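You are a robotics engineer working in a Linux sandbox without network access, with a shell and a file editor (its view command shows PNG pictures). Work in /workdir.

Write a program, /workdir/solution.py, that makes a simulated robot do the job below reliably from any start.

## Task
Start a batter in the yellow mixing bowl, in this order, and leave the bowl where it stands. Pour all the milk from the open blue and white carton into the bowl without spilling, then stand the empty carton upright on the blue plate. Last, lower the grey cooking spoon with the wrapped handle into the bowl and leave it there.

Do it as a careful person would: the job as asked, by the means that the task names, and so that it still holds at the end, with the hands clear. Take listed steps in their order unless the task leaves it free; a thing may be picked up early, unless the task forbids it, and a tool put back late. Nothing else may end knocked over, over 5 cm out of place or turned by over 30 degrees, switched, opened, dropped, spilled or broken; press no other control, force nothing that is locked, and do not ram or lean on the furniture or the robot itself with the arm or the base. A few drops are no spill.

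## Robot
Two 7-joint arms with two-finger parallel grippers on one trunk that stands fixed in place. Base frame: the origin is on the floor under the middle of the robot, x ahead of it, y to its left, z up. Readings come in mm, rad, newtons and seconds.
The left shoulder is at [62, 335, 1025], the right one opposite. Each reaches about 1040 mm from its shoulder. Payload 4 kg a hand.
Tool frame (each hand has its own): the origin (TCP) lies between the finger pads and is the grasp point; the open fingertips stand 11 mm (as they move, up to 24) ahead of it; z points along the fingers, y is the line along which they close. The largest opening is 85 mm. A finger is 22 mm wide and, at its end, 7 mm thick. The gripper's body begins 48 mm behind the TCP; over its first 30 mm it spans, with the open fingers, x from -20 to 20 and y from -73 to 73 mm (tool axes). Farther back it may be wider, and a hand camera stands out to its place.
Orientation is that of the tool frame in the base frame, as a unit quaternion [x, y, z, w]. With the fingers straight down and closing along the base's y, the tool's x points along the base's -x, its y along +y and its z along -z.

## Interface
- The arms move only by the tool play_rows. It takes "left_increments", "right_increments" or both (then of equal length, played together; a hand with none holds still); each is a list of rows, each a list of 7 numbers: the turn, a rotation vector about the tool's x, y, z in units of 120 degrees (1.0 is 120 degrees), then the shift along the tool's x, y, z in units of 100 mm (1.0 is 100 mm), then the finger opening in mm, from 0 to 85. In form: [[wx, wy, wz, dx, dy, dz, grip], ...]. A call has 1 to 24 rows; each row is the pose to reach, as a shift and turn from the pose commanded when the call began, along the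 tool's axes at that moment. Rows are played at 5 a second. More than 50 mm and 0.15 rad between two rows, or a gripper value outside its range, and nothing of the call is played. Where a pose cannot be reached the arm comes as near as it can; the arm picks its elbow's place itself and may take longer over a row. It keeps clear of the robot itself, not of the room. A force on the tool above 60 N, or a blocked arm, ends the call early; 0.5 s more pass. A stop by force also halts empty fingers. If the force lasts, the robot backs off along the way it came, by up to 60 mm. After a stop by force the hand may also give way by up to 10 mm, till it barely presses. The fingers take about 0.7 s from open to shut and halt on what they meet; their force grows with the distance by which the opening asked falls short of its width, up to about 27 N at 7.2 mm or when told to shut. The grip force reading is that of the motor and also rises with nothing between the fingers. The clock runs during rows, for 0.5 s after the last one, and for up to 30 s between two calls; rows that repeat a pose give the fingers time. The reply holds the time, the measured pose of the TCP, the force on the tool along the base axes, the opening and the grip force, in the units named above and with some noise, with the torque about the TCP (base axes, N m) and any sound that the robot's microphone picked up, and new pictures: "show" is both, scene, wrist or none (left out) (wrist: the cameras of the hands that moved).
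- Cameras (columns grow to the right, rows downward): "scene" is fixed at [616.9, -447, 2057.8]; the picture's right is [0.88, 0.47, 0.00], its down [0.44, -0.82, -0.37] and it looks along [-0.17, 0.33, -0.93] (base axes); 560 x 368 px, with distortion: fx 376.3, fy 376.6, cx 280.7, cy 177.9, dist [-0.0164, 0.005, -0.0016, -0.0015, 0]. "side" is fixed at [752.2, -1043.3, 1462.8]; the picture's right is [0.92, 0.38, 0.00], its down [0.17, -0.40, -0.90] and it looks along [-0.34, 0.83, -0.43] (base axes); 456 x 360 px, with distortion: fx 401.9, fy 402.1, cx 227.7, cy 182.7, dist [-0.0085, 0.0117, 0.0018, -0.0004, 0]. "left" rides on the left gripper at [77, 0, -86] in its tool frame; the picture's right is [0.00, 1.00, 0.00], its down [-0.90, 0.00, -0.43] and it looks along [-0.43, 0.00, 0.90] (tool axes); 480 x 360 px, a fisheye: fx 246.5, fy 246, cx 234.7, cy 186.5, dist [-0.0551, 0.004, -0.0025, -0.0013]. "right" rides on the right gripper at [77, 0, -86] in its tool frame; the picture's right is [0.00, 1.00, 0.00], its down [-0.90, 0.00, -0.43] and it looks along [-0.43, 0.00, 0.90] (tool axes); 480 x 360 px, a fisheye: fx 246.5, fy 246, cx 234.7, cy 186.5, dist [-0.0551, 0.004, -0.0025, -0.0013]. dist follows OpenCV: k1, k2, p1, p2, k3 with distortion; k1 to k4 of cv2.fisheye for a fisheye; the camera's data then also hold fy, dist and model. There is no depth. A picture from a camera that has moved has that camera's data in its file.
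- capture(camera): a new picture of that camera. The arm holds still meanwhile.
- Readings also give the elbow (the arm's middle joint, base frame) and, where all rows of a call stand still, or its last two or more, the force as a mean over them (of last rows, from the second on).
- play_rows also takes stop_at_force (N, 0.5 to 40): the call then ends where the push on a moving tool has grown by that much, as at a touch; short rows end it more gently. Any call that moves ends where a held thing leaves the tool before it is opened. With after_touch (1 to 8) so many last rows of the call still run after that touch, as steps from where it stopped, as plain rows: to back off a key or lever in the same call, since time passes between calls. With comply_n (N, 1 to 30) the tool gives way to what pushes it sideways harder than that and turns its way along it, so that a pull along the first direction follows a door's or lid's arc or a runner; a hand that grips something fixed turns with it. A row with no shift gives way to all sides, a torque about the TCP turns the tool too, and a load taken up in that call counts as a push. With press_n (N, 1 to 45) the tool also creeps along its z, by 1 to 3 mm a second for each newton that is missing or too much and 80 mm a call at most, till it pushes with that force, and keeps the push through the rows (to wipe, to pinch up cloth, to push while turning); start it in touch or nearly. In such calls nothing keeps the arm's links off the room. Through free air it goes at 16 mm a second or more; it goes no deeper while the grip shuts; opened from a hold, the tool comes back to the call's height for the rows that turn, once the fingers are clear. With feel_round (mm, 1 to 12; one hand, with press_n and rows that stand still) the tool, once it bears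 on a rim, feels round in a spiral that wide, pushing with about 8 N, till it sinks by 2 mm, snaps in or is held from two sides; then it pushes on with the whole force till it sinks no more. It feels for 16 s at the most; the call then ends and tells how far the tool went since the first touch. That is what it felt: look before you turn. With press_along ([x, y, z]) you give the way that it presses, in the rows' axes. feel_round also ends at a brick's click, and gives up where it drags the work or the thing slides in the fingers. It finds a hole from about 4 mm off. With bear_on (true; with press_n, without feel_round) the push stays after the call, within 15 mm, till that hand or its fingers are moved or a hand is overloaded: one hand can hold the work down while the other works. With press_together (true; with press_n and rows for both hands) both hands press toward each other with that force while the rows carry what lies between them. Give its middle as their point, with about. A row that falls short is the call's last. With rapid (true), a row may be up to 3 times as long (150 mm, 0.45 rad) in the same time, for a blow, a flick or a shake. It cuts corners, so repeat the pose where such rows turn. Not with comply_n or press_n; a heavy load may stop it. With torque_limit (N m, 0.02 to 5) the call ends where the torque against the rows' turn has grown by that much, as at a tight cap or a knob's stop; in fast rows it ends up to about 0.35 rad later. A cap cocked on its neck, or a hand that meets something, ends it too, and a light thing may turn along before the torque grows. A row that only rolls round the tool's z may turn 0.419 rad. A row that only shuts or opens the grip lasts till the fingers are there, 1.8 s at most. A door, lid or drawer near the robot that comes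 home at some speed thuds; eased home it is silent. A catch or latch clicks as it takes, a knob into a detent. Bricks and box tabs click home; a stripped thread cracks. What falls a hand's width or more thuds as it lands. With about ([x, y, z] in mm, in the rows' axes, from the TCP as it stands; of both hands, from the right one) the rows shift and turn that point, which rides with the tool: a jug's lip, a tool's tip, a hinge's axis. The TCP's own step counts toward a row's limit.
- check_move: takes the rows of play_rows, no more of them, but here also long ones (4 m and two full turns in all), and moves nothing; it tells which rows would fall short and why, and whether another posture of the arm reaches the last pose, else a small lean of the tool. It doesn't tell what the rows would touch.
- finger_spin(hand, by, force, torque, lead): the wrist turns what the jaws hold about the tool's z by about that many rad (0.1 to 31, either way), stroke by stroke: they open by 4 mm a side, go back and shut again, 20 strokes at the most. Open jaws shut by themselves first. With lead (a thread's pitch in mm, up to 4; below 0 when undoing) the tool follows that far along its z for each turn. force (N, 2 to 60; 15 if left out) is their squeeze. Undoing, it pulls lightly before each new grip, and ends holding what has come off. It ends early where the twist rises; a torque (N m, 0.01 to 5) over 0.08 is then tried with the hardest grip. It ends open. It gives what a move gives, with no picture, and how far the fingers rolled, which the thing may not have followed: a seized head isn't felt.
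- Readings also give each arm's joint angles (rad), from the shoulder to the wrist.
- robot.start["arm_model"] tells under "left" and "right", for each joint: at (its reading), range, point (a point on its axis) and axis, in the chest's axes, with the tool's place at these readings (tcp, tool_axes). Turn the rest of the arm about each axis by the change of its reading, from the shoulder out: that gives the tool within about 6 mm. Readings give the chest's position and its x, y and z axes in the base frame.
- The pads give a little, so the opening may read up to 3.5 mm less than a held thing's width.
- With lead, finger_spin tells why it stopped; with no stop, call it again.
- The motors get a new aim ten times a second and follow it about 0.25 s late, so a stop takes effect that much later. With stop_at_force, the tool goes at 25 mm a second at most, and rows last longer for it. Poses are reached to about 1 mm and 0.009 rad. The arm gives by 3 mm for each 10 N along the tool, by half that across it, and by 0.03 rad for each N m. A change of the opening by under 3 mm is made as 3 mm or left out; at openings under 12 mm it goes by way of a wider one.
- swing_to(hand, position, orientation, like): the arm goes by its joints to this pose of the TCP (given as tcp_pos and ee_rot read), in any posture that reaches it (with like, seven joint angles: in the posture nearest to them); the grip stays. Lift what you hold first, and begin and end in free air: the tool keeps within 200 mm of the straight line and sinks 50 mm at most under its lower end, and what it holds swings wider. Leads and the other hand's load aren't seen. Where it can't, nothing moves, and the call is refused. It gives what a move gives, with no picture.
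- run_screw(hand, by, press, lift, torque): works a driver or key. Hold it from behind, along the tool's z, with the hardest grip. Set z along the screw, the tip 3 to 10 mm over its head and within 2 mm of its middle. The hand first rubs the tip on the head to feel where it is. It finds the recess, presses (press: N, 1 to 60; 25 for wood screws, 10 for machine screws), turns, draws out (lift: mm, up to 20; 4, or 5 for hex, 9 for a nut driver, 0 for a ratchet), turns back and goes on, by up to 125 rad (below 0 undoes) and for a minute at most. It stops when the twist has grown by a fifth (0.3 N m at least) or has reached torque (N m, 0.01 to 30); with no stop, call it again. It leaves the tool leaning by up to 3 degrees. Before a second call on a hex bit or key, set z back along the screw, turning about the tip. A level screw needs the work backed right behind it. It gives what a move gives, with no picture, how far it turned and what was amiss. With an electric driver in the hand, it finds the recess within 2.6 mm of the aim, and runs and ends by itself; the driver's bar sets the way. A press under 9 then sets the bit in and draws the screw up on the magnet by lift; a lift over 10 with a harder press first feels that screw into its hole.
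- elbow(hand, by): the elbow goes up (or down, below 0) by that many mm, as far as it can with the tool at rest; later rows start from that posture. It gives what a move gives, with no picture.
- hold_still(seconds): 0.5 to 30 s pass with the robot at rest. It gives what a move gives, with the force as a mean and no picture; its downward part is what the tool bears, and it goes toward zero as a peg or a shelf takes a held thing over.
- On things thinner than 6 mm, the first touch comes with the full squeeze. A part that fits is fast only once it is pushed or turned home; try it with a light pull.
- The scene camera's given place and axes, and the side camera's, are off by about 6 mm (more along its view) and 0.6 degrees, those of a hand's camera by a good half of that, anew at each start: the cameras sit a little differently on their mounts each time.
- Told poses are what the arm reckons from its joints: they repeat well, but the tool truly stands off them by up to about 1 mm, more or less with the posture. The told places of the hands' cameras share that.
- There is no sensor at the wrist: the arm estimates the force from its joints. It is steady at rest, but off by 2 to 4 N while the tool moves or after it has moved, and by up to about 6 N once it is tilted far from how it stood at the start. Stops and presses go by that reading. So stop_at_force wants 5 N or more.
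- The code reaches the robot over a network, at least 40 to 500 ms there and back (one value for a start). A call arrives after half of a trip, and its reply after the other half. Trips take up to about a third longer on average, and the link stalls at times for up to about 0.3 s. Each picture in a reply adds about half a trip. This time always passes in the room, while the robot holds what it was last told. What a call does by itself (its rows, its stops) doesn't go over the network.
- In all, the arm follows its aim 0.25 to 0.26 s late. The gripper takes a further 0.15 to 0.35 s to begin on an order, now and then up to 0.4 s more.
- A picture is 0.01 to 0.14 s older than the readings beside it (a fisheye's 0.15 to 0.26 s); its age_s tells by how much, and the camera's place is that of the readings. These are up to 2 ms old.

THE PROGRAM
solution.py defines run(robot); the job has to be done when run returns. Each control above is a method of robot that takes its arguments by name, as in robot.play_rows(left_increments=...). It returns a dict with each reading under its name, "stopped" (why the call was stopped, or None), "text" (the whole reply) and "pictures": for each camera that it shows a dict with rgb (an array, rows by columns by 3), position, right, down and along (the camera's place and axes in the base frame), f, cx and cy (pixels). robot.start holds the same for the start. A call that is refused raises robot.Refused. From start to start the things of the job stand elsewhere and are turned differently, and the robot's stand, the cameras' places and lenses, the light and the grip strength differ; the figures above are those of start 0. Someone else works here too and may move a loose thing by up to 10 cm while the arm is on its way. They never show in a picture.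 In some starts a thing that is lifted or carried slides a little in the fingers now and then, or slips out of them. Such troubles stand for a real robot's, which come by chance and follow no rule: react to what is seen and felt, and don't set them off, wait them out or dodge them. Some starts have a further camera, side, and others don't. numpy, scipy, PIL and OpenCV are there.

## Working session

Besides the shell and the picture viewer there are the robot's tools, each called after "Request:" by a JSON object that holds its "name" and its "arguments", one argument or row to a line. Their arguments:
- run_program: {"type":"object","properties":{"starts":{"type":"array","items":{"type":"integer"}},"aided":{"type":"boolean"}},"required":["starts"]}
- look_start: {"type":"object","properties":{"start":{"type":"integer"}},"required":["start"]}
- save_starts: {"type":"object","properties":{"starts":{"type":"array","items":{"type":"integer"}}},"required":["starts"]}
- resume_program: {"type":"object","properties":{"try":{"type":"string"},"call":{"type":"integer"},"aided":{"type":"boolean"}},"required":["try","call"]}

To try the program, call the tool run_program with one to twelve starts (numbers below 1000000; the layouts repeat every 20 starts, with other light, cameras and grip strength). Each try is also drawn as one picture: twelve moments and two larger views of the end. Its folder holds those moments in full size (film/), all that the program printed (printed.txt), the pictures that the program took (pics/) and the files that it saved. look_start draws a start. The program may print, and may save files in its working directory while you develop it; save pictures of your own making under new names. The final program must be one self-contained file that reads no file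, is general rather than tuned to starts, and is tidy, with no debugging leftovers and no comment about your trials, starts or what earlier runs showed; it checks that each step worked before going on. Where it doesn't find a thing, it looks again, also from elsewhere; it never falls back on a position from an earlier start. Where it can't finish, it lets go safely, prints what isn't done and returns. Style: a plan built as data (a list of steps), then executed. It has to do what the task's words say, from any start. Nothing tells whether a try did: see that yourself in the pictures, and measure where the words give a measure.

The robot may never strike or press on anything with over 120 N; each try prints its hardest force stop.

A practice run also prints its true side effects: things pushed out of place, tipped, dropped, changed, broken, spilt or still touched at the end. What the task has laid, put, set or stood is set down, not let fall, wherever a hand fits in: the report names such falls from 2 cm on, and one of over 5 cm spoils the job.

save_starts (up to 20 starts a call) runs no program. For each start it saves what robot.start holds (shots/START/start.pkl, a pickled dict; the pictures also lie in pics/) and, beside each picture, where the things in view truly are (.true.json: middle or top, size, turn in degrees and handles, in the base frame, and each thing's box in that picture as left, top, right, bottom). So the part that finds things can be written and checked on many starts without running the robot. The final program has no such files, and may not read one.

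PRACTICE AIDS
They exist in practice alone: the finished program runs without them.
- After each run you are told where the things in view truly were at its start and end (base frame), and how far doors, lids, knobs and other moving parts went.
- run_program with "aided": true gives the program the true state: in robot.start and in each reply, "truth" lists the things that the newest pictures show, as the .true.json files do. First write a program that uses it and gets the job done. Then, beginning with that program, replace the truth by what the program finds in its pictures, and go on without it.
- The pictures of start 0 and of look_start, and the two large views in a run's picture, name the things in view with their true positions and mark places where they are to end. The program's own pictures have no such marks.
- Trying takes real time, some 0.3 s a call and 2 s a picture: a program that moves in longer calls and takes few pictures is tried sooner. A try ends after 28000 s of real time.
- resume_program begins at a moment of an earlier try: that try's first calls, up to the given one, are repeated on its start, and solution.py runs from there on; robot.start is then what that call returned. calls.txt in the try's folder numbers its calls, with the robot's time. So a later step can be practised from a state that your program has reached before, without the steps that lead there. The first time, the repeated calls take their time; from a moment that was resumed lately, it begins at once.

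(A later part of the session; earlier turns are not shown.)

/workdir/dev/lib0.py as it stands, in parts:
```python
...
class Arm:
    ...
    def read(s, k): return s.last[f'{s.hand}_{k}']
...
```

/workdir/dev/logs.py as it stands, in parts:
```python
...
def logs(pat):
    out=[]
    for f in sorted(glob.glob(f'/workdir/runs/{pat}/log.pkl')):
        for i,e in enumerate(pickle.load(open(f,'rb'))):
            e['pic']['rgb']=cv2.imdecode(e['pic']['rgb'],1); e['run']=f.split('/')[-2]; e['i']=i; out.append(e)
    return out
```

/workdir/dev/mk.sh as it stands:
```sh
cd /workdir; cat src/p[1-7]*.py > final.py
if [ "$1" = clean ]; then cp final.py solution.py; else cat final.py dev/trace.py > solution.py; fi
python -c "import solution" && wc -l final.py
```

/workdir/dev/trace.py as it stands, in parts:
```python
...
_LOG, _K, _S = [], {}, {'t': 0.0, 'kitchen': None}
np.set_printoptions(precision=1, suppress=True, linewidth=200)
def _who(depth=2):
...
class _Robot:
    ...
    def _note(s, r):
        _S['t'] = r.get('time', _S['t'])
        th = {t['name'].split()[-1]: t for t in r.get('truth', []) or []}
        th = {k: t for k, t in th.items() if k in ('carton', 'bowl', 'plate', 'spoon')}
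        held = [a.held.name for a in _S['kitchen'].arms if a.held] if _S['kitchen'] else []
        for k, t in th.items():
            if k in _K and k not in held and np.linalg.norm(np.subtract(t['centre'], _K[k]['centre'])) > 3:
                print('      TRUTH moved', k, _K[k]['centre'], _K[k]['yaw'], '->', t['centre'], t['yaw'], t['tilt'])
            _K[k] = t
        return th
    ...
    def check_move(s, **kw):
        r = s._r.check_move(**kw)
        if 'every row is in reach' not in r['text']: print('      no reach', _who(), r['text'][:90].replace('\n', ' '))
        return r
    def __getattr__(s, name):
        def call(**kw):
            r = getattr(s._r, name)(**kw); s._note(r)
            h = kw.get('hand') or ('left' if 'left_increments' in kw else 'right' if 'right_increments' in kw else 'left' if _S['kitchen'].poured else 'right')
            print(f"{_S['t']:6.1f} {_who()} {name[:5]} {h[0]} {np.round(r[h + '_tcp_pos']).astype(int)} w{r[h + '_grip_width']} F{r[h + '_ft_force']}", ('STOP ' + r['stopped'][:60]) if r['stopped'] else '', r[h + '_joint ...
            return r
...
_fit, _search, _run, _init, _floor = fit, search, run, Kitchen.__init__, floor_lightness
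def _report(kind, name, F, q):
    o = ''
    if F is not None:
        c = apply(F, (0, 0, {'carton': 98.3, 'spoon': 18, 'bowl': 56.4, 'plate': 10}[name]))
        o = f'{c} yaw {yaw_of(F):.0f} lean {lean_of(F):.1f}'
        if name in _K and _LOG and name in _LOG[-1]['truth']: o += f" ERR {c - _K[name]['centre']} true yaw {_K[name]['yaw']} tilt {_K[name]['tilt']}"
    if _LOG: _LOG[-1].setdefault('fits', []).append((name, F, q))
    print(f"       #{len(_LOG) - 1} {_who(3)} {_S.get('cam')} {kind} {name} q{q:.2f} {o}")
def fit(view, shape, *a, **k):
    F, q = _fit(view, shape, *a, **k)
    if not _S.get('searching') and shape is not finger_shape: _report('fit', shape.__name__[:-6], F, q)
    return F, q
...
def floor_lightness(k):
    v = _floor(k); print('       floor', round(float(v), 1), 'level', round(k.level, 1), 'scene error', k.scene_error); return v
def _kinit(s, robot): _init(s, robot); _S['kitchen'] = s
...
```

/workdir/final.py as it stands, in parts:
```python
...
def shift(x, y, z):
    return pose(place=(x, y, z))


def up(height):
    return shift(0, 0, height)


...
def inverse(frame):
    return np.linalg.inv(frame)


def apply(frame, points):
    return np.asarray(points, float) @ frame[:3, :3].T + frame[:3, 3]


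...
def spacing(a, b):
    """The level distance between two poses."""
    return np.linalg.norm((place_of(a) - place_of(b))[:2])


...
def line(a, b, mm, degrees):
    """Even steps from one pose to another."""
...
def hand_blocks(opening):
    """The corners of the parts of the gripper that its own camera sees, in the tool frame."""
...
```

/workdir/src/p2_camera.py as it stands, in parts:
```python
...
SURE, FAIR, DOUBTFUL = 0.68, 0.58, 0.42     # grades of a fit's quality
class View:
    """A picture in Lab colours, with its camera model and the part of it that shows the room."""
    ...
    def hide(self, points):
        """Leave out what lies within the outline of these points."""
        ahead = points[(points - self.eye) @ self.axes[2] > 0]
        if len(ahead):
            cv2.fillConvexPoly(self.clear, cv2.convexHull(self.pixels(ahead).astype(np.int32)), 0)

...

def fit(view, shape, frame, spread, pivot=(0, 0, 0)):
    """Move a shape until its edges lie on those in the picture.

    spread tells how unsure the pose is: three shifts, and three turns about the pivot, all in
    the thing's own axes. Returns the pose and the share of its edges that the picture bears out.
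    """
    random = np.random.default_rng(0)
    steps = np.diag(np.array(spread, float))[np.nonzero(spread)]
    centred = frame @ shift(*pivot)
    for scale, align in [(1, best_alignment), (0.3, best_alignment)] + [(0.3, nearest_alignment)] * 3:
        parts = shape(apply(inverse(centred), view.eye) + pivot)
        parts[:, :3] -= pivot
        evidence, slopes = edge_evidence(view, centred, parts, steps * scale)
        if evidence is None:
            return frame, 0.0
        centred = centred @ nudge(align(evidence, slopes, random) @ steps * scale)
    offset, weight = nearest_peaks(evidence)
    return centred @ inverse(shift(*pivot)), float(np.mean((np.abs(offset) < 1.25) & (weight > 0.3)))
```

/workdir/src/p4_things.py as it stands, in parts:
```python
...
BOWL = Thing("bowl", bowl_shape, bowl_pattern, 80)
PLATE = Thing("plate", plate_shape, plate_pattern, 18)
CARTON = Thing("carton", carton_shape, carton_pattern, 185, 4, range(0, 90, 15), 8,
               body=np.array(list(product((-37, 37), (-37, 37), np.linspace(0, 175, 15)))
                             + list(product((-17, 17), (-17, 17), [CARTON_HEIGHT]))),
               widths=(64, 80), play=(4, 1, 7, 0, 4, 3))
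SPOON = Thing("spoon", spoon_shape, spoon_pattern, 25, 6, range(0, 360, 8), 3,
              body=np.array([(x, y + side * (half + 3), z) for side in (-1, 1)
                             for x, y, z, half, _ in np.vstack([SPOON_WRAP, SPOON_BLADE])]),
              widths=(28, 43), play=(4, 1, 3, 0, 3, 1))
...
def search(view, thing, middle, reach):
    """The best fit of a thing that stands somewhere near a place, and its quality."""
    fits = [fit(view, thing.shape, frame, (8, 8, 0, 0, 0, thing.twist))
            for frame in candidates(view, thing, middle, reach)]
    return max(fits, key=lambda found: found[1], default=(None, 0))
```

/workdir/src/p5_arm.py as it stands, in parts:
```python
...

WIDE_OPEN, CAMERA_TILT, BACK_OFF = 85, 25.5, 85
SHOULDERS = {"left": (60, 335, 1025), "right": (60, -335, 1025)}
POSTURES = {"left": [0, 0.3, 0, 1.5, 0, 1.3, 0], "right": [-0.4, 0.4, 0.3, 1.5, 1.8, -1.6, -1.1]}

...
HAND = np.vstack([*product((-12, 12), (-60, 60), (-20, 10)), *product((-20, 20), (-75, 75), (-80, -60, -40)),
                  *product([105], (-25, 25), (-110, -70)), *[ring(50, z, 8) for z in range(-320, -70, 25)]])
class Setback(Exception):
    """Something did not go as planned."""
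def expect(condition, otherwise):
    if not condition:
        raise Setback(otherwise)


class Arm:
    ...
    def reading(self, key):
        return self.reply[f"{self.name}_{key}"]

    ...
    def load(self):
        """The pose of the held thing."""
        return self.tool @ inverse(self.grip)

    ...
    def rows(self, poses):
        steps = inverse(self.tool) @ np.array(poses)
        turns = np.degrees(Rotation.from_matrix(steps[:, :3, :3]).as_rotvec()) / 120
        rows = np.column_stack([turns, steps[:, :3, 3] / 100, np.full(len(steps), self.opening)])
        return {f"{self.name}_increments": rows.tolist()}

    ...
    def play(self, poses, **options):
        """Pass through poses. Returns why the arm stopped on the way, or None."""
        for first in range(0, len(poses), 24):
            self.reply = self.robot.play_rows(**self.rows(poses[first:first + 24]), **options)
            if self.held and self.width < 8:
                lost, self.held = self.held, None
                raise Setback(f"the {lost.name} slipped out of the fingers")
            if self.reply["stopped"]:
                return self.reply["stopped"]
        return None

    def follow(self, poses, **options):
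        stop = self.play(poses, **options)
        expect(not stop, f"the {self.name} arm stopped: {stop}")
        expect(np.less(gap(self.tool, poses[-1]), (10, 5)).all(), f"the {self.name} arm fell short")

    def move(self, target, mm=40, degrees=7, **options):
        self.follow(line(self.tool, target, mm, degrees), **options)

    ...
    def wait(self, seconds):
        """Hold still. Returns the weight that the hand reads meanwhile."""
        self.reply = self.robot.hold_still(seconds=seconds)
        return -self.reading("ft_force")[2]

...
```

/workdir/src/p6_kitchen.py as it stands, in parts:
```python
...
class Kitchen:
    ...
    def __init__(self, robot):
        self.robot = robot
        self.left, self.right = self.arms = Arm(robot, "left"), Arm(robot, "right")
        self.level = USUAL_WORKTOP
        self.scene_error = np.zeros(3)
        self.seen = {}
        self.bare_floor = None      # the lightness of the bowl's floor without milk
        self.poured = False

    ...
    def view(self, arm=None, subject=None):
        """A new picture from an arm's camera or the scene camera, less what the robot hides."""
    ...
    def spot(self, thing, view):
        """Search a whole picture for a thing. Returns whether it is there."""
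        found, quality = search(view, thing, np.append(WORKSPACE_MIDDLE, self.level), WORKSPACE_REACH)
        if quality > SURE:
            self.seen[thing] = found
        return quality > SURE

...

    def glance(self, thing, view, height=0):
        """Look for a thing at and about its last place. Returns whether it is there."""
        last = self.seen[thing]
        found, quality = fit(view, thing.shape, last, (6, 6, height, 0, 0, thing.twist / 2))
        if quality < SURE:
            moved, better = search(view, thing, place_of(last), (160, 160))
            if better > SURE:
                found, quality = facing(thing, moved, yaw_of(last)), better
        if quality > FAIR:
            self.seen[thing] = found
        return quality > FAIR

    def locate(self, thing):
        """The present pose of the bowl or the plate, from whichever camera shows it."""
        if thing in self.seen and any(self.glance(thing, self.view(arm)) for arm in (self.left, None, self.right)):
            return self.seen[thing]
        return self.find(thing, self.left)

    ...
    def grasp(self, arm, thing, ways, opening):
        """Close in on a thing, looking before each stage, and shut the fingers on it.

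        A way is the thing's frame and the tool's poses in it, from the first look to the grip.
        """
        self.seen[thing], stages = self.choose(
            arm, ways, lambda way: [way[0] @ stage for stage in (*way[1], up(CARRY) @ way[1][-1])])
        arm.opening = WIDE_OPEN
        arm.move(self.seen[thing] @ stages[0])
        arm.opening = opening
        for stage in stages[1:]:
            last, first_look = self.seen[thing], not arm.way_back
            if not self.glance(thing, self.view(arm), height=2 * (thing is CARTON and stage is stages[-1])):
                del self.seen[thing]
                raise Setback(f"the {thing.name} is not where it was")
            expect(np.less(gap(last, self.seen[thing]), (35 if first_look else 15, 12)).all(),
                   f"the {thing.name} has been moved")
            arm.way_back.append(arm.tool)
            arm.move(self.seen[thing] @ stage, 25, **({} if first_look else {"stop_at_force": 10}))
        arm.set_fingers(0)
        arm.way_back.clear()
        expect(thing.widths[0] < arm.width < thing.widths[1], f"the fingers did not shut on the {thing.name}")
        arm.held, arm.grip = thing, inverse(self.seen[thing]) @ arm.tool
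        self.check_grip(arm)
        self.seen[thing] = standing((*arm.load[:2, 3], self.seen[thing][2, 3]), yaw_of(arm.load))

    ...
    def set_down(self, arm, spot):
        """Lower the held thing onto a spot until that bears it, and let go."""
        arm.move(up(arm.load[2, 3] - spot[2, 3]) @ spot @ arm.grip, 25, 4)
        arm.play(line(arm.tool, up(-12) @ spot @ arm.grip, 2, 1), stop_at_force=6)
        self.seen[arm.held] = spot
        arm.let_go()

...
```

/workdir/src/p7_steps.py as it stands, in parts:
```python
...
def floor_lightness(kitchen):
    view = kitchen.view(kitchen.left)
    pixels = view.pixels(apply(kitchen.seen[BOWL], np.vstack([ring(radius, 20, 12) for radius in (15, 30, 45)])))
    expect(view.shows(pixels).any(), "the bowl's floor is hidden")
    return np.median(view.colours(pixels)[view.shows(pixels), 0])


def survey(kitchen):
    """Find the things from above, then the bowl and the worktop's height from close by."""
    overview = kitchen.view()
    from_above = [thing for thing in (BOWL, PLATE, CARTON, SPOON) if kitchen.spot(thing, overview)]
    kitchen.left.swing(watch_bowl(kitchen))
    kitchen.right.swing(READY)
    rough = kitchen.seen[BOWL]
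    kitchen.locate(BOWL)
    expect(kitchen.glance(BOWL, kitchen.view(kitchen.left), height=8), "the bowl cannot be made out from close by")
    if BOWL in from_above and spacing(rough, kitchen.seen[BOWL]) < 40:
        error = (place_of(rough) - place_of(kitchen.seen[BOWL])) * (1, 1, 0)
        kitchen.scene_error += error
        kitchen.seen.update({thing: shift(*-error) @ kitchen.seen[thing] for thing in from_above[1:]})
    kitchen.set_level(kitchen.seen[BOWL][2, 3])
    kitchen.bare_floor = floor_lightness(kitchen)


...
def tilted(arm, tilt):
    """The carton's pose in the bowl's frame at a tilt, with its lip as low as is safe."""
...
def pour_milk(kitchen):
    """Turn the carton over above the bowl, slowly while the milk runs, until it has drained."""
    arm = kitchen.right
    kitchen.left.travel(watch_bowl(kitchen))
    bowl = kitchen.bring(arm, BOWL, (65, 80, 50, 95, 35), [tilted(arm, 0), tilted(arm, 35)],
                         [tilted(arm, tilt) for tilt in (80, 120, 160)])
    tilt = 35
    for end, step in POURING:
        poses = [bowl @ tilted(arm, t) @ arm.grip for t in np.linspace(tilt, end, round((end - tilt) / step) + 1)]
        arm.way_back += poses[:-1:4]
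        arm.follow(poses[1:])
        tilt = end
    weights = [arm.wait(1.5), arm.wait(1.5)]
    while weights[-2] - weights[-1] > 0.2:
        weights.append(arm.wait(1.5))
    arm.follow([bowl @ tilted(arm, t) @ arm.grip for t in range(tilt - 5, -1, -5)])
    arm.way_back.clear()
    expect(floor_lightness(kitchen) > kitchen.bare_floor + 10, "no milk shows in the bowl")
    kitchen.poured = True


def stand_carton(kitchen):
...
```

```bash
cd /workdir; python - <<'E'
import re
def sub(f,a,b,n=1):
    s=open(f).read(); assert s.count(a)>=1,(f,a); open(f,'w').write(s.replace(a,b) if n==0 else s.replace(a,b,n))
f='src/p2_camera.py'
sub(f,'def fit(view, shape, frame, spread, pivot=(0, 0, 0)):','def fit(view, shape, frame, spread, pivot=(0, 0, 0), in_view=0.2):')
sub(f,'''    the thing's own axes. Returns the pose and the share of its edges that the picture bears out.
''','''    the thing's own axes. Returns the pose and its quality: the share of the edges in view that
    the picture bears out, lessened where fewer than in_view of all edges are in view.
''')
sub(f,'''    return centred @ inverse(shift(*pivot)), float(np.mean((np.abs(offset) < 1.25) & (weight > 0.3)))''',
'''    borne_out = np.sum((np.abs(offset) < 1.25) & (weight > 0.3))
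    return centred @ inverse(shift(*pivot)), borne_out / max(len(offset), in_view * len(parts))''')
f='src/p4_things.py'
sub(f,'(8, 8, 0, 0, 0, thing.twist))','(8, 8, 0, 0, 0, thing.twist), in_view=0.6)')
f='src/p5_arm.py'
sub(f,'"left": [0, 0.3, 0, 1.5, 0, 1.3, 0]','"left": [-0.9, 0.3, -0.8, 1.8, -0.9, 1.1, 1.8]')
sub(f,'WIDE_OPEN, CAMERA_TILT, BACK_OFF = 85, 25.5, 85','WIDE_OPEN, CAMERA_TILT, BACK_OFF, LOW_ELBOW = 85, 25.5, 85, 1100')
sub(f,'''        """Pass through poses. Returns why the arm stopped on the way, or None."""
        for first in range(0, len(poses), 24):
            self.reply = self.robot.play_rows(**self.rows(poses[first:first + 24]), **options)
''','''        """Pass through poses, keeping the elbow up. Returns why the arm stopped on the way, or None."""
        for first in range(0, len(poses), 12):
            if self.reading("elbow")[2] < LOW_ELBOW:
                self.reply = self.robot.elbow(hand=self.name, by=150)
            self.reply = self.robot.play_rows(**self.rows(poses[first:first + 12]), **options)
''')
f='src/p6_kitchen.py'
s=open(f).read()
a=s.index('    def glance('); b=s.index('    def locate(')
s=s[:a]+'''    def glance(self, thing, view, height=0, least=FAIR):
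        """Look for a thing at its last place. Returns whether it is still there."""
        found, quality = fit(view, thing.shape, self.seen[thing], (6, 6, height, 0, 0, thing.twist / 2))
        if quality > least:
            self.seen[thing] = found
        return quality > least

'''+s[b:]
a=s.index('            last, first_look ='); b=s.index('            arm.way_back.append(arm.tool)\n            arm.move(self.seen[thing] @ stage, 25')
s=s[:a]+'''            if not self.glance(thing, self.view(arm), 2 * (thing is CARTON), DOUBTFUL):
                del self.seen[thing]
                raise Setback(f"the {thing.name} is not where it was")
'''+s[b:]
s=s.replace('''arm.move(self.seen[thing] @ stage, 25, **({} if first_look else {"stop_at_force": 10}))''','''arm.move(self.seen[thing] @ stage, 25, stop_at_force=10)''')
s=s.replace('''        arm.move(up(arm.load[2, 3] - spot[2, 3]) @ spot @ arm.grip, 25, 4)
        arm.play(line(arm.tool, up(-12) @ spot @ arm.grip, 2, 1), stop_at_force=6)
''','''        above = arm.load[2, 3] - spot[2, 3]
        for height in (above, min(above, 12)):
            arm.move(up(height) @ spot @ arm.grip, 22, 4)
        arm.play(line(arm.tool, up(-12) @ spot @ arm.grip, 2, 1), stop_at_force=6)
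''')
s=s.replace('self.bare_floor = None      #','self.bare_floor = np.inf    #')
open(f,'w').write(s)
f='src/p7_steps.py'
sub(f,'    kitchen.bare_floor = floor_lightness(kitchen)\n','')
sub(f,'''    tilt = 35
    for end''','''    kitchen.bare_floor = min(kitchen.bare_floor, floor_lightness(kitchen))
    tilt = 35
    for end''')
sub(f,'''    weights = [arm.wait(1.5), arm.wait(1.5)]
    while weights[-2] - weights[-1] > 0.2:
        weights.append(arm.wait(1.5))
    arm.follow([bowl @ tilted(arm, t) @ arm.grip for t in range(tilt - 5, -1, -5)])
    arm.way_back.clear()
    expect(floor_lightness(kitchen) > kitchen.bare_floor + 10, "no milk shows in the bowl")
''','''    weights = [arm.wait(1.5), arm.wait(1.5)]
    while weights[-2] - weights[-1] > 0.2 and len(weights) < 12:
        weights.append(arm.wait(1.5))
    arm.follow([bowl @ tilted(arm, t) @ arm.grip for t in range(tilt - 5, 30, -5)])
    arm.way_back.clear()
    lightness = floor_lightness(kitchen)
    arm.follow([bowl @ tilted(arm, t) @ arm.grip for t in range(30, -1, -5)])
    expect(lightness > 1.15 * kitchen.bare_floor, "no milk shows in the bowl")
''')
f='dev/trace.py'
s=open(f).read()
s=s.replace("np.set_printoptions(","import builtins\n_OUT = open('trace.txt', 'w')\ndef _p(*a): builtins.print(*a, file=_OUT, flush=True)\ndef print(*a): builtins.print(*a); _p(*a)\nnp.set_printoptions(",1)
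s=s.replace("            print(","            _p(").replace("        if 'every row is in reach' not in r['text']: print(","        if 'every row is in reach' not in r['text']: _p(").replace('''    print(f"       #''','''    _p(f"       #''').replace("v = _floor(k); print(","v = _floor(k); _p(")
s=s.replace("r[h + '_joint angles'] if name == 'swing_to' else ''","'el', np.round(r[h + '_elbow']).astype(int), np.array(r[h + '_joint angles'])")
s=s.replace("th = {t['name'].split()[-1]: t for t in r.get('truth', []) or []}","th = {t['name'].split()[-1]: t for t in r.get('truth', []) or [] if t['name'] in ('blue milk carton', 'yellow mixing bowl', 'side plate', 'grey cooking spoon')}")
open(f,'w').write(s)
E
grep -n 'print(' dev/trace.py; bash dev/mk.sh
cd dev; cat > t21.py <<'E'
from vis import *
rng=np.random.default_rng(1)
TH={'bowl':BOWL,'plate':PLATE}
from collections import defaultdict
exec(open('/workdir/src/p5_arm.py').read())
good=defaultdict(list); bad=defaultdict(list)
BODY={'carton':CARTON.body,'spoon':SPOON.body}
def vw(e):
    v=View(e['pic']) if e['cam']=='scene' else View(e['pic'],apply(e['T'],e['mount']))
    for h,T in zip(('left','right'),e['tools']):
        for b in hand_blocks(e['w']) if h==e['cam'] else [HAND]: v.hide(apply(T,b))
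    for n,T in e['held']: v.hide(apply(T,BODY[n]))
    return v
for run in ['014*','015_start[15679]','015_start1[012]']:
  for e in logs(run):
    if not e.get('fits') or not e['tag'].endswith('locate'): continue
    name,T,q0=e['fits'][0]
    if q0<0.5: continue
    th=TH[name]; v=vw(e); key=(name,e['cam'],e['tag'].split('/')[0])
    if e['cam']=='scene': continue
    good[key].append(fit(v,th.shape,T,(6,6,0,0,0,0))[1])
    for k in range(2):
        a=rng.uniform(0,6.3); r=rng.uniform(15,100)
        F,q=fit(v,th.shape,T@shift(r*np.cos(a),r*np.sin(a),0),(6,6,0,0,0,0))
        if spacing(F,T)>8: bad[key].append((round(float(q),2),round(spacing(F,T))))
for k in sorted(good): print(k,len(good[k]),'q min %.2f med %.2f'%(min(good[k]),np.median(good[k])),'bad',sorted(bad[k])[::-1][:4])
E
python t21.py
```

```text
8:def _p(*a): builtins.print(*a, file=_OUT, flush=True)
9:def print(*a): builtins.print(*a); _p(*a)
969 final.py
('bowl', 'left', 'lay_spoon') 16 q min 0.87 med 0.96 bad [(0.48, 19), (0.39, 22), (0.35, 22), (0.35, 18)]
('bowl', 'left', 'pour_milk') 27 q min 0.71 med 0.83 bad [(0.23, 37), (0.22, 41), (0.22, 37), (0.21, 27)]
('bowl', 'left', 'survey') 9 q min 0.79 med 0.88 bad [(0.23, 34), (0.23, 30), (0.21, 33), (0.18, 49)]
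('bowl', 'left', 'take_spoon') 9 q min 0.86 med 0.91 bad [(0.36, 26), (0.33, 36), (0.25, 85), (0.25, 47)]
('plate', 'left', 'stand_carton') 35 q min 0.77 med 1.00 bad [(0.25, 22), (0.21, 29), (0.19, 38), (0.18, 57)]
```

Request:
{"name": "run_program", "arguments": {
  "starts": [2,3,8,11,13,14,15,16,17,18,19,24],
  "aided": true
}}

```text
start 2: the program ran to its end; ended at 177 s after 119 calls; force stops 0; side effects: none; picture: runs/016_start2/film.png
truly, at the start (base frame, mm): blue milk carton middle [590.0, -504.0, 948.0], turned -120.0 degrees; yellow mixing bowl middle [538.0, -61.0, 906.0], turned 90.0 degrees; side plate middle [895.0, -421.0, 860.0], turned 35.0 degrees; grey cooking spoon middle [588.0, 208.0, 868.0], turned -112.0 degrees
truly, at the end (base frame, mm): blue milk carton middle [904.0, -428.0, 955.0], turned -160.0 degrees; yellow mixing bowl middle [538.0, -64.0, 906.0], turned 90.0 degrees; side plate middle [895.0, -421.0, 860.0], turned 35.0 degrees; grey cooking spoon middle [537.0, 2.0, 935.0], turned -91.0 degrees; carton cap middle [500.0, -270.0, 857.0], turned 90.0 degrees
truly, parts that move: middle shallow island drawer slides from 0 (shut) to 430 (open) mm: 0 at the start, 0 to 0 on the way, 0 at the end; left shallow island drawer slides from 0 (shut) to 430 (open) mm: 0 at the start, 0 to 0 on the way, 0 at the end
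The milk and the spoon are in the bowl, and the carton stands on the plate.

start 3: the program ran to its end; ended at 160 s after 117 calls; force stops 0; side effects: none; picture: runs/016_start3/film.png
truly, at the start (base frame, mm): blue milk carton middle [830.0, -247.0, 948.0], turned -36.0 degrees; yellow mixing bowl middle [538.0, -11.0, 906.0], turned 90.0 degrees; side plate middle [847.0, 8.0, 860.0], turned -39.0 degrees; grey cooking spoon middle [588.0, 258.0, 868.0], turned -112.0 degrees; carton cap middle [500.0, -220.0, 857.0], turned 90.0 degrees
truly, at the end (base frame, mm): blue milk carton middle [846.0, 7.0, 955.0], turned -41.0 degrees; yellow mixing bowl middle [538.0, -13.0, 906.0], turned 90.0 degrees; side plate middle [847.0, 8.0, 860.0], turned -39.0 degrees; grey cooking spoon middle [537.0, 53.0, 935.0], turned -91.0 degrees; carton cap middle [500.0, -220.0, 857.0], turned 90.0 degrees
truly, parts that move: middle shallow island drawer slides from 0 (shut) to 430 (open) mm: 0 at the start, 0 to 0 on the way, 0 at the end; left shallow island drawer slides from 0 (shut) to 430 (open) mm: 0 at the start, 0 to 0 on the way, 0 at the end
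The milk and the spoon are in the bowl, and the carton stands on the plate.

start 8: the program ran to its end; ended at 200 s after 127 calls; force stops 0; side effects: none; picture: runs/016_start8/film.png
truly, at the start (base frame, mm): blue milk carton middle [753.0, -359.0, 948.0], turned -98.0 degrees; yellow mixing bowl middle [538.0, 39.0, 906.0], turned 90.0 degrees; side plate middle [874.0, 54.0, 860.0], turned -149.0 degrees; grey cooking spoon middle [588.0, 308.0, 868.0], turned -112.0 degrees
truly, at the end (base frame, mm): blue milk carton middle [877.0, 53.0, 955.0], turned -39.0 degrees; yellow mixing bowl middle [538.0, 36.0, 906.0], turned 90.0 degrees; side plate middle [874.0, 54.0, 860.0], turned -149.0 degrees; grey cooking spoon middle [537.0, 102.0, 935.0], turned -91.0 degrees; carton cap middle [500.0, -170.0, 857.0], turned 90.0 degrees
truly, parts that move: middle shallow island drawer slides from 0 (shut) to 430 (open) mm: 0 at the start, 0 to 0 on the way, 0 at the end; left shallow island drawer slides from 0 (shut) to 430 (open) mm: 0 at the start, 0 to 0 on the way, 0 at the end
The milk and the spoon are in the bowl, and the carton stands on the plate.

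start 11: the program ran to its end; ended at 201 s after 119 calls; force stops 0; side effects: none; picture: runs/016_start11/film.png
truly, at the start (base frame, mm): blue milk carton middle [531.0, -502.0, 948.0], turned -114.0 degrees; yellow mixing bowl middle [538.0, -11.0, 906.0], turned 90.0 degrees; side plate middle [878.0, -377.0, 860.0], turned -35.0 degrees; grey cooking spoon middle [588.0, 258.0, 868.0], turned -112.0 degrees
truly, at the end (base frame, mm): blue milk carton middle [880.0, -380.0, 955.0], turned -159.0 degrees; yellow mixing bowl middle [538.0, -13.0, 906.0], turned 90.0 degrees; side plate middle [878.0, -377.0, 860.0], turned -35.0 degrees; grey cooking spoon middle [537.0, 53.0, 935.0], turned -91.0 degrees; carton cap middle [500.0, -220.0, 857.0], turned 90.0 degrees
truly, parts that move: middle shallow island drawer slides from 0 (shut) to 430 (open) mm: 0 at the start, 0 to 0 on the way, 0 at the end; left shallow island drawer slides from 0 (shut) to 430 (open) mm: 0 at the start, 0 to 0 on the way, 0 at the end
The milk and the spoon are in the bowl, and the carton stands on the plate.

start 13: the program ran to its end; ended at 290 s after 208 calls; force stops 0; side effects: none; picture: runs/016_start13/film.png
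truly, at the start (base frame, mm): blue milk carton middle [808.0, -428.0, 948.0], turned 10.0 degrees; yellow mixing bowl middle [538.0, -61.0, 906.0], turned 90.0 degrees; side plate middle [826.0, -90.0, 860.0], turned -152.0 degrees; grey cooking spoon middle [588.0, 208.0, 868.0], turned -112.0 degrees
truly, at the end (base frame, mm): blue milk carton middle [823.0, -89.0, 955.0], turned 52.0 degrees; yellow mixing bowl middle [538.0, -67.0, 906.0], turned 90.0 degrees; side plate middle [826.0, -90.0, 860.0], turned -153.0 degrees; grey cooking spoon middle [537.0, -1.0, 935.0], turned -91.0 degrees; carton cap middle [500.0, -270.0, 857.0], turned 90.0 degrees
truly, parts that move: middle shallow island drawer slides from 0 (shut) to 430 (open) mm: 0 at the start, 0 to 0 on the way, 0 at the end; left shallow island drawer slides from 0 (shut) to 430 (open) mm: 0 at the start, 0 to 0 on the way, 0 at the end
Trying to take the carton: the carton slid in the fingers.
Trying to take the carton: the carton slid in the fingers.
Trying to pour the milk into the bowl: row 1 steps farther than a row can; nothing moved.
The milk and the spoon are in the bowl, and the carton stands on the plate.

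start 14: the program ran to its end; ended at 179 s after 118 calls; force stops 0; side effects: none; picture: runs/016_start14/film.png
truly, at the start (base frame, mm): blue milk carton middle [646.0, -481.0, 948.0], turned 39.0 degrees; yellow mixing bowl middle [538.0, -61.0, 906.0], turned 90.0 degrees; side plate middle [891.0, -278.0, 860.0], turned 98.0 degrees; grey cooking spoon middle [588.0, 208.0, 868.0], turned -112.0 degrees
truly, at the end (base frame, mm): blue milk carton middle [893.0, -274.0, 955.0], turned 30.0 degrees; yellow mixing bowl middle [538.0, -62.0, 906.0], turned 90.0 degrees; side plate middle [891.0, -278.0, 860.0], turned 98.0 degrees; grey cooking spoon middle [539.0, 5.0, 937.0], turned -89.0 degrees; carton cap middle [500.0, -270.0, 857.0], turned 90.0 degrees
truly, parts that move: middle shallow island drawer slides from 0 (shut) to 430 (open) mm: 0 at the start, 0 to 0 on the way, 0 at the end; left shallow island drawer slides from 0 (shut) to 430 (open) mm: 0 at the start, 0 to 0 on the way, 0 at the end
The milk and the spoon are in the bowl, and the carton stands on the plate.

start 15: the program ran to its end; ended at 160 s after 117 calls; force stops 0; side effects: none; picture: runs/016_start15/film.png
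truly, at the start (base frame, mm): blue milk carton middle [549.0, -392.0, 948.0], turned 26.0 degrees; yellow mixing bowl middle [538.0, -61.0, 906.0], turned 90.0 degrees; side plate middle [813.0, -174.0, 860.0], turned -175.0 degrees; grey cooking spoon middle [588.0, 208.0, 868.0], turned -112.0 degrees; carton cap middle [500.0, -270.0, 857.0], turned 90.0 degrees
truly, at the end (base frame, mm): blue milk carton middle [813.0, -172.0, 955.0], turned 37.0 degrees; yellow mixing bowl middle [538.0, -65.0, 906.0], turned 90.0 degrees; side plate middle [813.0, -174.0, 860.0], turned -175.0 degrees; grey cooking spoon middle [537.0, 0.0, 935.0], turned -91.0 degrees; carton cap middle [500.0, -270.0, 857.0], turned 90.0 degrees
truly, parts that move: middle shallow island drawer slides from 0 (shut) to 430 (open) mm: 0 at the start, 0 to 0 on the way, 0 at the end; left shallow island drawer slides from 0 (shut) to 430 (open) mm: 0 at the start, 0 to 0 on the way, 0 at the end
The milk and the spoon are in the bowl, and the carton stands on the plate.

start 16: the program ran to its end; ended at 187 s after 143 calls; force stops 0; side effects: none; picture: runs/016_start16/film.png
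truly, at the start (base frame, mm): blue milk carton middle [681.0, -305.0, 948.0], turned -59.0 degrees; yellow mixing bowl middle [488.0, -61.0, 906.0], turned 90.0 degrees; side plate middle [889.0, -64.0, 860.0], turned -97.0 degrees; grey cooking spoon middle [538.0, 208.0, 868.0], turned -112.0 degrees
truly, at the end (base frame, mm): blue milk carton middle [885.0, -64.0, 955.0], turned -47.0 degrees; yellow mixing bowl middle [488.0, -64.0, 906.0], turned 90.0 degrees; side plate middle [889.0, -64.0, 860.0], turned -97.0 degrees; grey cooking spoon middle [487.0, 3.0, 937.0], turned -89.0 degrees; carton cap middle [450.0, -270.0, 857.0], turned 90.0 degrees
truly, parts that move: middle shallow island drawer slides from 0 (shut) to 430 (open) mm: 0 at the start, 0 to 0 on the way, 0 at the end; left shallow island drawer slides from 0 (shut) to 430 (open) mm: 0 at the start, 0 to 0 on the way, 0 at the end
Trying to take the spoon: the spoon slipped out of the fingers.
Trying to take the spoon: the spoon is not where it was.
The milk and the spoon are in the bowl, and the carton stands on the plate.

start 17: the program ran to its end; ended at 157 s after 118 calls; force stops 0; side effects: none; picture: runs/016_start17/film.png
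truly, at the start (base frame, mm): blue milk carton middle [588.0, -364.0, 948.0], turned 155.0 degrees; yellow mixing bowl middle [538.0, 39.0, 906.0], turned 90.0 degrees; side plate middle [919.0, -367.0, 860.0], turned 47.0 degrees; grey cooking spoon middle [588.0, 308.0, 868.0], turned -112.0 degrees
truly, at the end (base frame, mm): blue milk carton middle [919.0, -357.0, 955.0], turned 113.0 degrees; yellow mixing bowl middle [538.0, 37.0, 906.0], turned 90.0 degrees; side plate middle [919.0, -367.0, 860.0], turned 47.0 degrees; grey cooking spoon middle [538.0, 103.0, 935.0], turned -91.0 degrees; carton cap middle [500.0, -170.0, 857.0], turned 90.0 degrees
truly, parts that move: middle shallow island drawer slides from 0 (shut) to 430 (open) mm: 0 at the start, 0 to 0 on the way, 0 at the end; left shallow island drawer slides from 0 (shut) to 430 (open) mm: 0 at the start, 0 to 0 on the way, 0 at the end
The milk and the spoon are in the bowl, and the carton stands on the plate.

start 18: the program ran to its end; ended at 181 s after 119 calls; force stops 0; side effects: none; picture: runs/016_start18/film.png
truly, at the start (base frame, mm): blue milk carton middle [626.0, -328.0, 948.0], turned -20.0 degrees; yellow mixing bowl middle [538.0, -11.0, 906.0], turned 90.0 degrees; side plate middle [932.0, -323.0, 860.0], turned 124.0 degrees; grey cooking spoon middle [588.0, 258.0, 868.0], turned -112.0 degrees; carton cap middle [500.0, -220.0, 857.0], turned 90.0 degrees
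truly, at the end (base frame, mm): blue milk carton middle [933.0, -322.0, 955.0], turned -66.0 degrees; yellow mixing bowl middle [538.0, -13.0, 906.0], turned 90.0 degrees; side plate middle [932.0, -323.0, 860.0], turned 124.0 degrees; grey cooking spoon middle [537.0, 53.0, 935.0], turned -91.0 degrees; carton cap middle [500.0, -220.0, 857.0], turned 90.0 degrees
truly, parts that move: middle shallow island drawer slides from 0 (shut) to 430 (open) mm: 0 at the start, 0 to 0 on the way, 0 at the end; left shallow island drawer slides from 0 (shut) to 430 (open) mm: 0 at the start, 0 to 0 on the way, 0 at the end
The milk and the spoon are in the bowl, and the carton stands on the plate.

start 19: the program ran to its end; ended at 166 s after 119 calls; force stops 0; side effects: none; picture: runs/016_start19/film.png
truly, at the start (base frame, mm): blue milk carton middle [724.0, -447.0, 948.0], turned 73.0 degrees; yellow mixing bowl middle [538.0, -11.0, 906.0], turned 90.0 degrees; side plate middle [946.0, -218.0, 860.0], turned 11.0 degrees; grey cooking spoon middle [588.0, 258.0, 868.0], turned -112.0 degrees
truly, at the end (base frame, mm): blue milk carton middle [945.0, -216.0, 955.0], turned 124.0 degrees; yellow mixing bowl middle [538.0, -14.0, 906.0], turned 90.0 degrees; side plate middle [946.0, -218.0, 860.0], turned 11.0 degrees; grey cooking spoon middle [539.0, 53.0, 937.0], turned -88.0 degrees; carton cap middle [500.0, -220.0, 857.0], turned 90.0 degrees
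truly, parts that move: middle shallow island drawer slides from 0 (shut) to 430 (open) mm: 0 at the start, 0 to 0 on the way, 0 at the end; left shallow island drawer slides from 0 (shut) to 430 (open) mm: 0 at the start, 0 to 0 on the way, 0 at the end
The milk and the spoon are in the bowl, and the carton stands on the plate.

start 24: the program ran to its end; ended at 36 s after 30 calls; force stops 0; side effects: none; picture: runs/016_start24/film.png
truly, at the start (base frame, mm): blue milk carton middle [592.0, -442.0, 948.0], turned 16.0 degrees; yellow mixing bowl middle [588.0, -61.0, 906.0], turned 90.0 degrees; side plate middle [954.0, -80.0, 860.0], turned 106.0 degrees; grey cooking spoon middle [638.0, 208.0, 868.0], turned -112.0 degrees; carton cap middle [550.0, -270.0, 857.0], turned 90.0 degrees
truly, at the end (base frame, mm): blue milk carton middle [592.0, -442.0, 948.0], turned 16.0 degrees; yellow mixing bowl middle [588.0, -61.0, 906.0], turned 90.0 degrees; side plate middle [954.0, -80.0, 860.0], turned 106.0 degrees; grey cooking spoon middle [638.0, 208.0, 868.0], turned -112.0 degrees; carton cap middle [550.0, -270.0, 857.0], turned 90.0 degrees
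Trying to find the bowl: the bowl cannot be made out from close by.
Trying to find the bowl: the bowl cannot be made out from close by.
Trying to find the bowl: the bowl cannot be made out from close by.
Trying to find the bowl: the bowl cannot be made out from close by.
Trying to find the bowl: the bowl cannot be made out from close by.
Not done: find the bowl; take the carton; pour the milk into the bowl; stand the carton on the plate; take the spoon; lower the spoon into the bowl.
```

```bash
cd /workdir/runs; head -10 016_start24/trace.txt | cut -c1-170; echo; grep -v 'no reach' 016_start13/trace.txt | sed -n 19,105p | grep -v 'grasp/glance\|grasp play\|let_go\|withdraw' | cut -c1-175; echo; grep -v 'no reach' 016_start16/trace.txt | grep -A22 'take_spoon/grasp/set_fingers' | head -30 | cut -c1-175
```

```text
       #0 survey/spot scene search bowl q0.97 [601.4 -33.3 906.4] yaw 0 lean 0.0 ERR [13.4 27.7  0.4] true yaw 90.0 tilt 0
       #0 survey/spot scene search plate q1.00 [969.3 -56.1 860. ] yaw 0 lean 0.0 ERR [15.3 23.9  0. ] true yaw 106.0 tilt 0
       #0 survey/spot scene search carton q0.87 [ 598.8 -418.3  948.3] yaw 14 lean 0.0 ERR [ 6.8 23.7  0.3] true yaw 16.0 tilt 0
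       #0 survey/spot scene search spoon q0.80 [654.9 238.5 868. ] yaw -113 lean 0.0 ERR [16.9 30.5  0. ] true yaw -112.0 tilt 8
   5.6 survey/swing swing l [ 548  174 1142] w85.2 F[1.0, 0.0, 1.1]  el [ 183  445 1411] [-0.7  0.4 -0.7  1.6 -0.8  1.1  1.7] 
  19.4 survey/swing swing r [ 600 -400 1220] w85.2 F[0.6, 1.0, -0.5]  el [ 186 -370 1424] [-0.3  0.3  0.5  1.4  2.  -1.5 -1.5] 
       #1 survey/locate/glance left fit bowl q0.15 [601.2 -35.  906.4] yaw 0 lean 0.0 ERR [13.2 26.   0.4] true yaw 90.0 tilt 0
       #2 survey/locate/glance scene fit bowl q0.97 [601.4 -33.3 906.4] yaw 0 lean 0.0 ERR [13.4 27.7  0.4] true yaw 90.0 tilt 0
       #3 survey/glance left fit bowl q0.13 [602.1 -33.9 908.7] yaw 0 lean 0.0 ERR [14.1 27.1  2.7] true yaw 90.0 tilt 0
Trying to find the bowl: the bowl cannot be made out from close by.

  38.8 take_carton/grasp/set_fingers play_ r [ 806 -430  956] w72.4 F[1.7, 1.0, -2.8]  el [ 392 -375 1279] [-0.1  0.9  0.4  1.8  0.6 -1.1 -0.5] 
       #8 take_carton/grasp/check_grip right fit carton q0.87 [ 809.8 -430.   948.4] yaw 9 lean 0.4 ERR [ 0.8 -1.  -0.6] true yaw 9.0 tilt 0
  40.8 take_carton/lift play_ r [ 807 -431  971] w69.9 F[2.3, -2.7, -4.3]  el [ 385 -370 1289] [-0.1  0.9  0.4  1.8  0.6 -1.1 -0.5] 
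       #9 take_carton/lift/check_grip right fit carton q0.85 [ 806.5 -431.2  947.7] yaw 11 lean 0.7 ERR [ 2.5 -0.2 -1.3] true yaw 11.0 tilt 0
Trying to take the carton: the carton slid in the fingers.
  41.9 make_safe/set_down play_ r [ 812 -428  971] w69.9 F[-0.7, -3.6, -2.0]  el [ 383 -361 1293] [-0.1  0.9  0.4  1.8  0.6 -1.1 -0.5] 
  42.8 make_safe/set_down play_ r [ 811 -429  971] w69.9 F[0.4, -3.1, -3.7]  el [ 384 -361 1292] [-0.1  0.9  0.4  1.8  0.6 -1.1 -0.5] 
  44.1 make_safe/set_down play_ r [ 811 -428  971] w69.9 F[0.7, -2.0, -2.9] STOP stopped in row 4 (right hand): the force on the tool changed el [ 383 -361 1292] [-0.1  0.9  0
  72.3 take_carton/grasp/set_fingers play_ r [ 806 -429  956] w72.8 F[1.3, -2.8, -4.9]  el [ 396 -354 1277] [-0.1  0.9  0.4  1.8  0.5 -1.1 -0.5] 
       #15 take_carton/grasp/check_grip right fit carton q0.84 [ 807.3 -429.1  948.3] yaw 8 lean 0.2 ERR [ 0.3 -1.1  0.3] true yaw 8.0 tilt 0
  74.8 take_carton/lift play_ r [ 807 -429  972] w69.9 F[1.2, -1.3, -5.2]  el [ 387 -354 1289] [-0.1  0.9  0.4  1.8  0.6 -1.1 -0.5] 
       #16 take_carton/lift/check_grip right fit carton q0.91 [ 806.8 -429.5  947.7] yaw 9 lean 1.4 ERR [ 2.8 -0.5 -1.3] true yaw 9.0 tilt 0
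Trying to take the carton: the carton slid in the fingers.
  75.9 make_safe/set_down play_ r [ 808 -429  972] w69.9 F[0.2, -0.2, -3.3]  el [ 384 -349 1292] [-0.   0.9  0.4  1.8  0.6 -1.1 -0.5] 
  76.7 make_safe/set_down play_ r [ 809 -428  973] w69.9 F[2.0, -0.8, -4.7]  el [ 383 -346 1294] [-0.   0.9  0.4  1.8  0.5 -1.1 -0.5] 
  78.1 make_safe/set_down play_ r [ 809 -429  972] w69.9 F[2.0, 0.7, -4.2] STOP stopped in row 4 (right hand): the force on the tool changed el [ 382 -349 1295] [-0.   0.9  0.
 106.0 take_carton/grasp/set_fingers play_ r [ 803 -429  955] w73.2 F[2.8, -1.7, -2.9]  el [ 397 -349 1276] [-0.   0.9  0.4  1.8  0.6 -1.2 -0.6] 
       #22 take_carton/grasp/check_grip right fit carton q0.84 [ 803.7 -429.9  948.2] yaw 8 lean 0.3 ERR [ 0.7 -0.9  0.2] true yaw 8.0 tilt 0
 107.6 take_carton/lift play_ r [ 804 -429  970] w73.2 F[1.6, -2.2, -10.2]  el [ 387 -348 1289] [-0.   0.9  0.4  1.8  0.6 -1.1 -0.6] 
       #23 take_carton/lift/check_grip right fit carton q0.89 [ 803.8 -430.1  963.3] yaw 8 lean 0.4 ERR [-0.2 -1.1  0.3] true yaw 8.0 tilt 1
 109.5 take_carton/lift play_ r [ 804 -430 1016] w73.2 F[0.8, -1.3, -10.6]  el [ 361 -347 1318] [-0.   0.8  0.4  1.8  0.6 -1.  -0.6] 
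       #24 take_carton/lift/check_grip right fit carton q0.83 [ 805.1 -430.3 1008.7] yaw 8 lean 0.6 ERR [ 1.1 -1.3 -0.3] true yaw 8.0 tilt 0
 111.7 take_carton/lift play_ r [ 803 -429 1111] w73.2 F[0.8, -1.5, -11.2]  el [ 302 -344 1369] [-0.   0.6  0.4  1.7  0.8 -0.9 -0.8] 
       #25 take_carton/lift/check_grip right fit carton q0.82 [ 803.6 -429.4 1103.5] yaw 9 lean 0.4 ERR [ 0.6 -0.4 -0.5] true yaw 8.0 tilt 1
 112.9 pour_milk/travel play_ l [ 483  145 1138] w85.1 F[-0.9, 0.5, -1.2]  el [ 130  417 1431] [-0.8  0.3 -0.8  1.8 -0.9  1.1  1.8] 
       #26 pour_milk/bring/locate/glance left fit bowl q0.83 [538.6 -61.4 906.5] yaw 0 lean 0.0 ERR [ 0.6 -0.4  0.5] true yaw 90.0 tilt 0
 116.3 pour_milk/bring play_ r [ 676 -206 1110] w73.2 F[-0.7, -1.8, -8.8]  el [ 265 -337 1392] [-0.   0.5  0.3  1.9  1.3 -1.2 -0.8] 
 118.2 pour_milk/bring play_ r [ 612  -97 1111] w73.2 F[-0.2, 0.5, -7.3]  el [ 270 -320 1389] [ 0.1  0.5  0.2  1.9  1.4 -1.3 -0.8] 
       #27 pour_milk/bring/check_grip right fit carton q0.91 [ 612.6  -96.6 1103.9] yaw 64 lean 0.5 ERR [ 0.6 -0.6 -0.1] true yaw 64.0 tilt 0
       #28 pour_milk/bring/locate/glance left fit bowl q0.78 [538.3 -61.4 906.5] yaw 0 lean 0.0 ERR [ 0.3 -0.4  0.5] true yaw 90.0 tilt 0
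 121.1 pour_milk/bring play_ r [ 657 -117 1094] w71.6 F[-1.5, 1.3, -8.3]  el [ 297 -314 1372] [ 0.1  0.6  0.3  1.8  1.3 -1.3 -0.1] 
       #29 pour_milk/bring/check_grip right fit carton q0.94 [ 663.1 -121.6 1085.9] yaw 57 lean 35.8 ERR [ 1.1  0.4 -0.1] true yaw 57.0 tilt 36
       #30 pour_milk/bring/locate/glance left fit bowl q0.79 [538.2 -61.2 906.5] yaw 0 lean 0.0 ERR [ 0.2 -0.2  0.5] true yaw 90.0 tilt 0
       floor 32.6 level 850.1 scene error [  3.4 -13.1   0. ]
Trying to pour the milk into the bowl: row 1 steps farther than a row can; nothing moved.
 131.2 make_safe/set_down play_ r [ 740 -318 1110] w72.4 F[1.5, -1.7, -10.6]  el [ 299 -356 1370] [-0.1  0.6  0.4  1.9  1.  -1.2 -0.7] 
 133.8 make_safe/set_down play_ r [ 805 -428 1114] w72.4 F[-0.8, -1.0, -10.4]  el [ 330 -362 1346] [-0.1  0.7  0.4  1.8  0.7 -1.1 -0.6] 
 135.9 make_safe/set_down play_ r [ 802 -428  972] w72.4 F[1.8, -2.3, -10.3]  el [ 408 -380 1256] [-0.1  1.   0.3  1.8  0.5 -1.4 -0.4] 
 138.7 make_safe/set_down play_ r [ 803 -428  960] w72.4 F[0.7, -1.7, -7.1] STOP stopped in row 10 (right hand): the force on the tool change el [ 415 -378 1245] [-0.1  1.   0

 121.5 take_spoon/grasp/set_fingers play_ l [581 315 876] w35.9 F[1.2, -1.9, -0.1]  el [ 334  455 1319] [-0.4  0.8 -0.6  1.4  0.3  1.1  1.7] 
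       #31 take_spoon/grasp/check_grip left fit spoon q0.89 [537.8 207.8 866.4] yaw -112 lean 1.0 ERR [-0.2 -0.2 -1.6] true yaw -112.0 tilt 8
 123.0 take_spoon/lift play_ l [581 315 888] w35.9 F[1.1, -2.3, -1.8]  el [ 330  457 1322] [-0.4  0.8 -0.6  1.4  0.3  1.2  1.8] 
       #32 take_spoon/lift/check_grip left fit spoon q0.94 [538.2 208.  880.3] yaw -112 lean 0.3 ERR [ 0.2  0.  -1.7] true yaw -112.0 tilt 8
 124.8 take_spoon/lift play_ l [581 315 895] w35.9 F[1.2, -1.8, -0.9]  el [ 341  460 1310] [-0.4  0.8 -0.7  1.3  0.3  1.3  2. ] 
       #33 take_spoon/lift/check_grip left fit spoon q0.97 [511.4 222.6 888.8] yaw -127 lean 0.8 ERR [-0.6 -0.4 -1.2] true yaw -127.0 tilt 9
 126.8 take_spoon/lift play_ l [580 316 935] w0.0 F[0.7, -1.8, 0.5] STOP stopped in row 5 (left hand): the held thing left the tool;  el [ 325  455 1327] [-0.4  0.8 -0.7  1.3 
Trying to take the spoon: the spoon slipped out of the fingers.
 127.9 make_safe/let_go/set_fingers play_ l [580 316 936] w6.1 F[0.7, -1.8, 0.5]  el [ 325  455 1327] [-0.4  0.8 -0.7  1.3  0.3  1.3  2. ] 
 129.3 make_safe/let_go/set_fingers play_ l [580 316 936] w64.9 F[0.6, -1.8, 0.6]  el [ 325  455 1327] [-0.4  0.8 -0.7  1.3  0.3  1.3  2. ] 
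 131.5 make_safe/let_go play_ l [ 588  328 1019] w64.9 F[0.3, -1.1, -1.4]  el [ 314  446 1339] [-0.4  0.7 -0.7  1.   0.3  1.6  2. ] 
 133.3 make_safe/withdraw play_ l [ 589  329 1139] w64.9 F[2.0, -1.6, -0.7]  el [ 326  415 1340] [-0.3  0.7 -0.7  0.6  0.3  2.   2. ] 
       #34 take_spoon/locate/glance left fit bowl q0.47 [486.5 -61.7 906.3] yaw 0 lean 0.0 ERR [-1.5 -0.7  0.3] true yaw 90.0 tilt 0
       #35 take_spoon/locate/glance scene fit bowl q1.00 [486.9 -61.5 906.3] yaw 0 lean 0.0 ERR [-1.1 -0.5  0.3] true yaw 90.0 tilt 0
 135.1 take_spoon/grasp play_ l [ 547  270 1077] w84.8 F[1.3, -1.1, -1.0]  el [ 281  413 1373] [-0.3  0.6 -0.7  1.1  0.2  1.6  1.9] 
       #36 take_spoon/grasp/glance left fit spoon q0.21 [507.6 228.  867.9] yaw -126 lean 0.0 ERR [ 10.6 -11.   -0.1] true yaw -122.0 tilt 8
Trying to take the spoon: the spoon is not where it was.
       #37 take_spoon/locate/glance left fit bowl q0.91 [486.9 -63.9 906.3] yaw 0 lean 0.0 ERR [-1.1 -2.9  0.3] true yaw 90.0 tilt 0
       #38 take_spoon/recall/find/spot left search spoon q0.82 [496.3 237.9 867.9] yaw -123 lean 0.0 ERR [-0.7 -1.1 -0.1] true yaw -122.0 tilt 8
 137.5 take_spoon/grasp play_ l [ 529  289 1075] w84.8 F[0.8, -1.6, -1.1]  el [ 255  422 1386] [-0.4  0.5 -0.7  1.2  0.2  1.6  1.9] 
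       #39 take_spoon/grasp/glance left fit spoon q0.75 [495.3 238.9 867.9] yaw -122 lean 0.0 ERR [-1.7 -0.1 -0.1] true yaw -122.0 tilt 8
 143.2 take_spoon/grasp play_ l [556 337 966] w64.9 F[1.5, -2.0, -0.4]  el [ 291  455 1353] [-0.5  0.7 -0.7  1.3  0.3  1.4  2. ] 
       #40 take_spoon/grasp/glance left fit spoon q0.90 [496.2 238.5 867.9] yaw -122 lean 0.0 ERR [-0.8 -0.5 -0.1] true yaw -122.0 tilt 8
--
 150.4 take_spoon/grasp/set_fingers play_ l [558 334 876] w35.7 F[0.8, -1.1, -0.8]  el [ 321  465 1326] [-0.5  0.8 -0.6  1.4  0.3  1.1  1.9] 
       #42 take_spoon/grasp/check_grip left fit spoon q0.94 [496.9 238.3 867.4] yaw -122 lean 0.2 ERR [-1.1 -0.7 -0.6] true yaw -122.0 tilt 7
 152.1 take_spoon/lift play_ l [558 335 888] w35.7 F[1.2, -2.3, -1.7]  el [ 317  464 1330] [-0.5  0.8 -0.7  1.4  0.3  1.2  1.9] 
       #43 take_spoon/lift/check_grip left fit spoon q0.97 [497.2 238.9 879.2] yaw -122 lean 0.7 ERR [-0.8 -0.1 -0.8] true yaw -122.0 tilt 7
 153.1 take_spoon/lift play_ l [557 336 896] w35.7 F[1.5, -1.2, -0.8]  el [ 314  466 1332] [-0.5  0.8 -0.7  1.4  0.3  1.2  1.9] 
       #44 take_spoon/lift/check_grip left fit spoon q0.97 [496.3 239.2 888.2] yaw -122 lean 0.4 ERR [-0.7  0.2 -0.8] true yaw -122.0 tilt 7
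```

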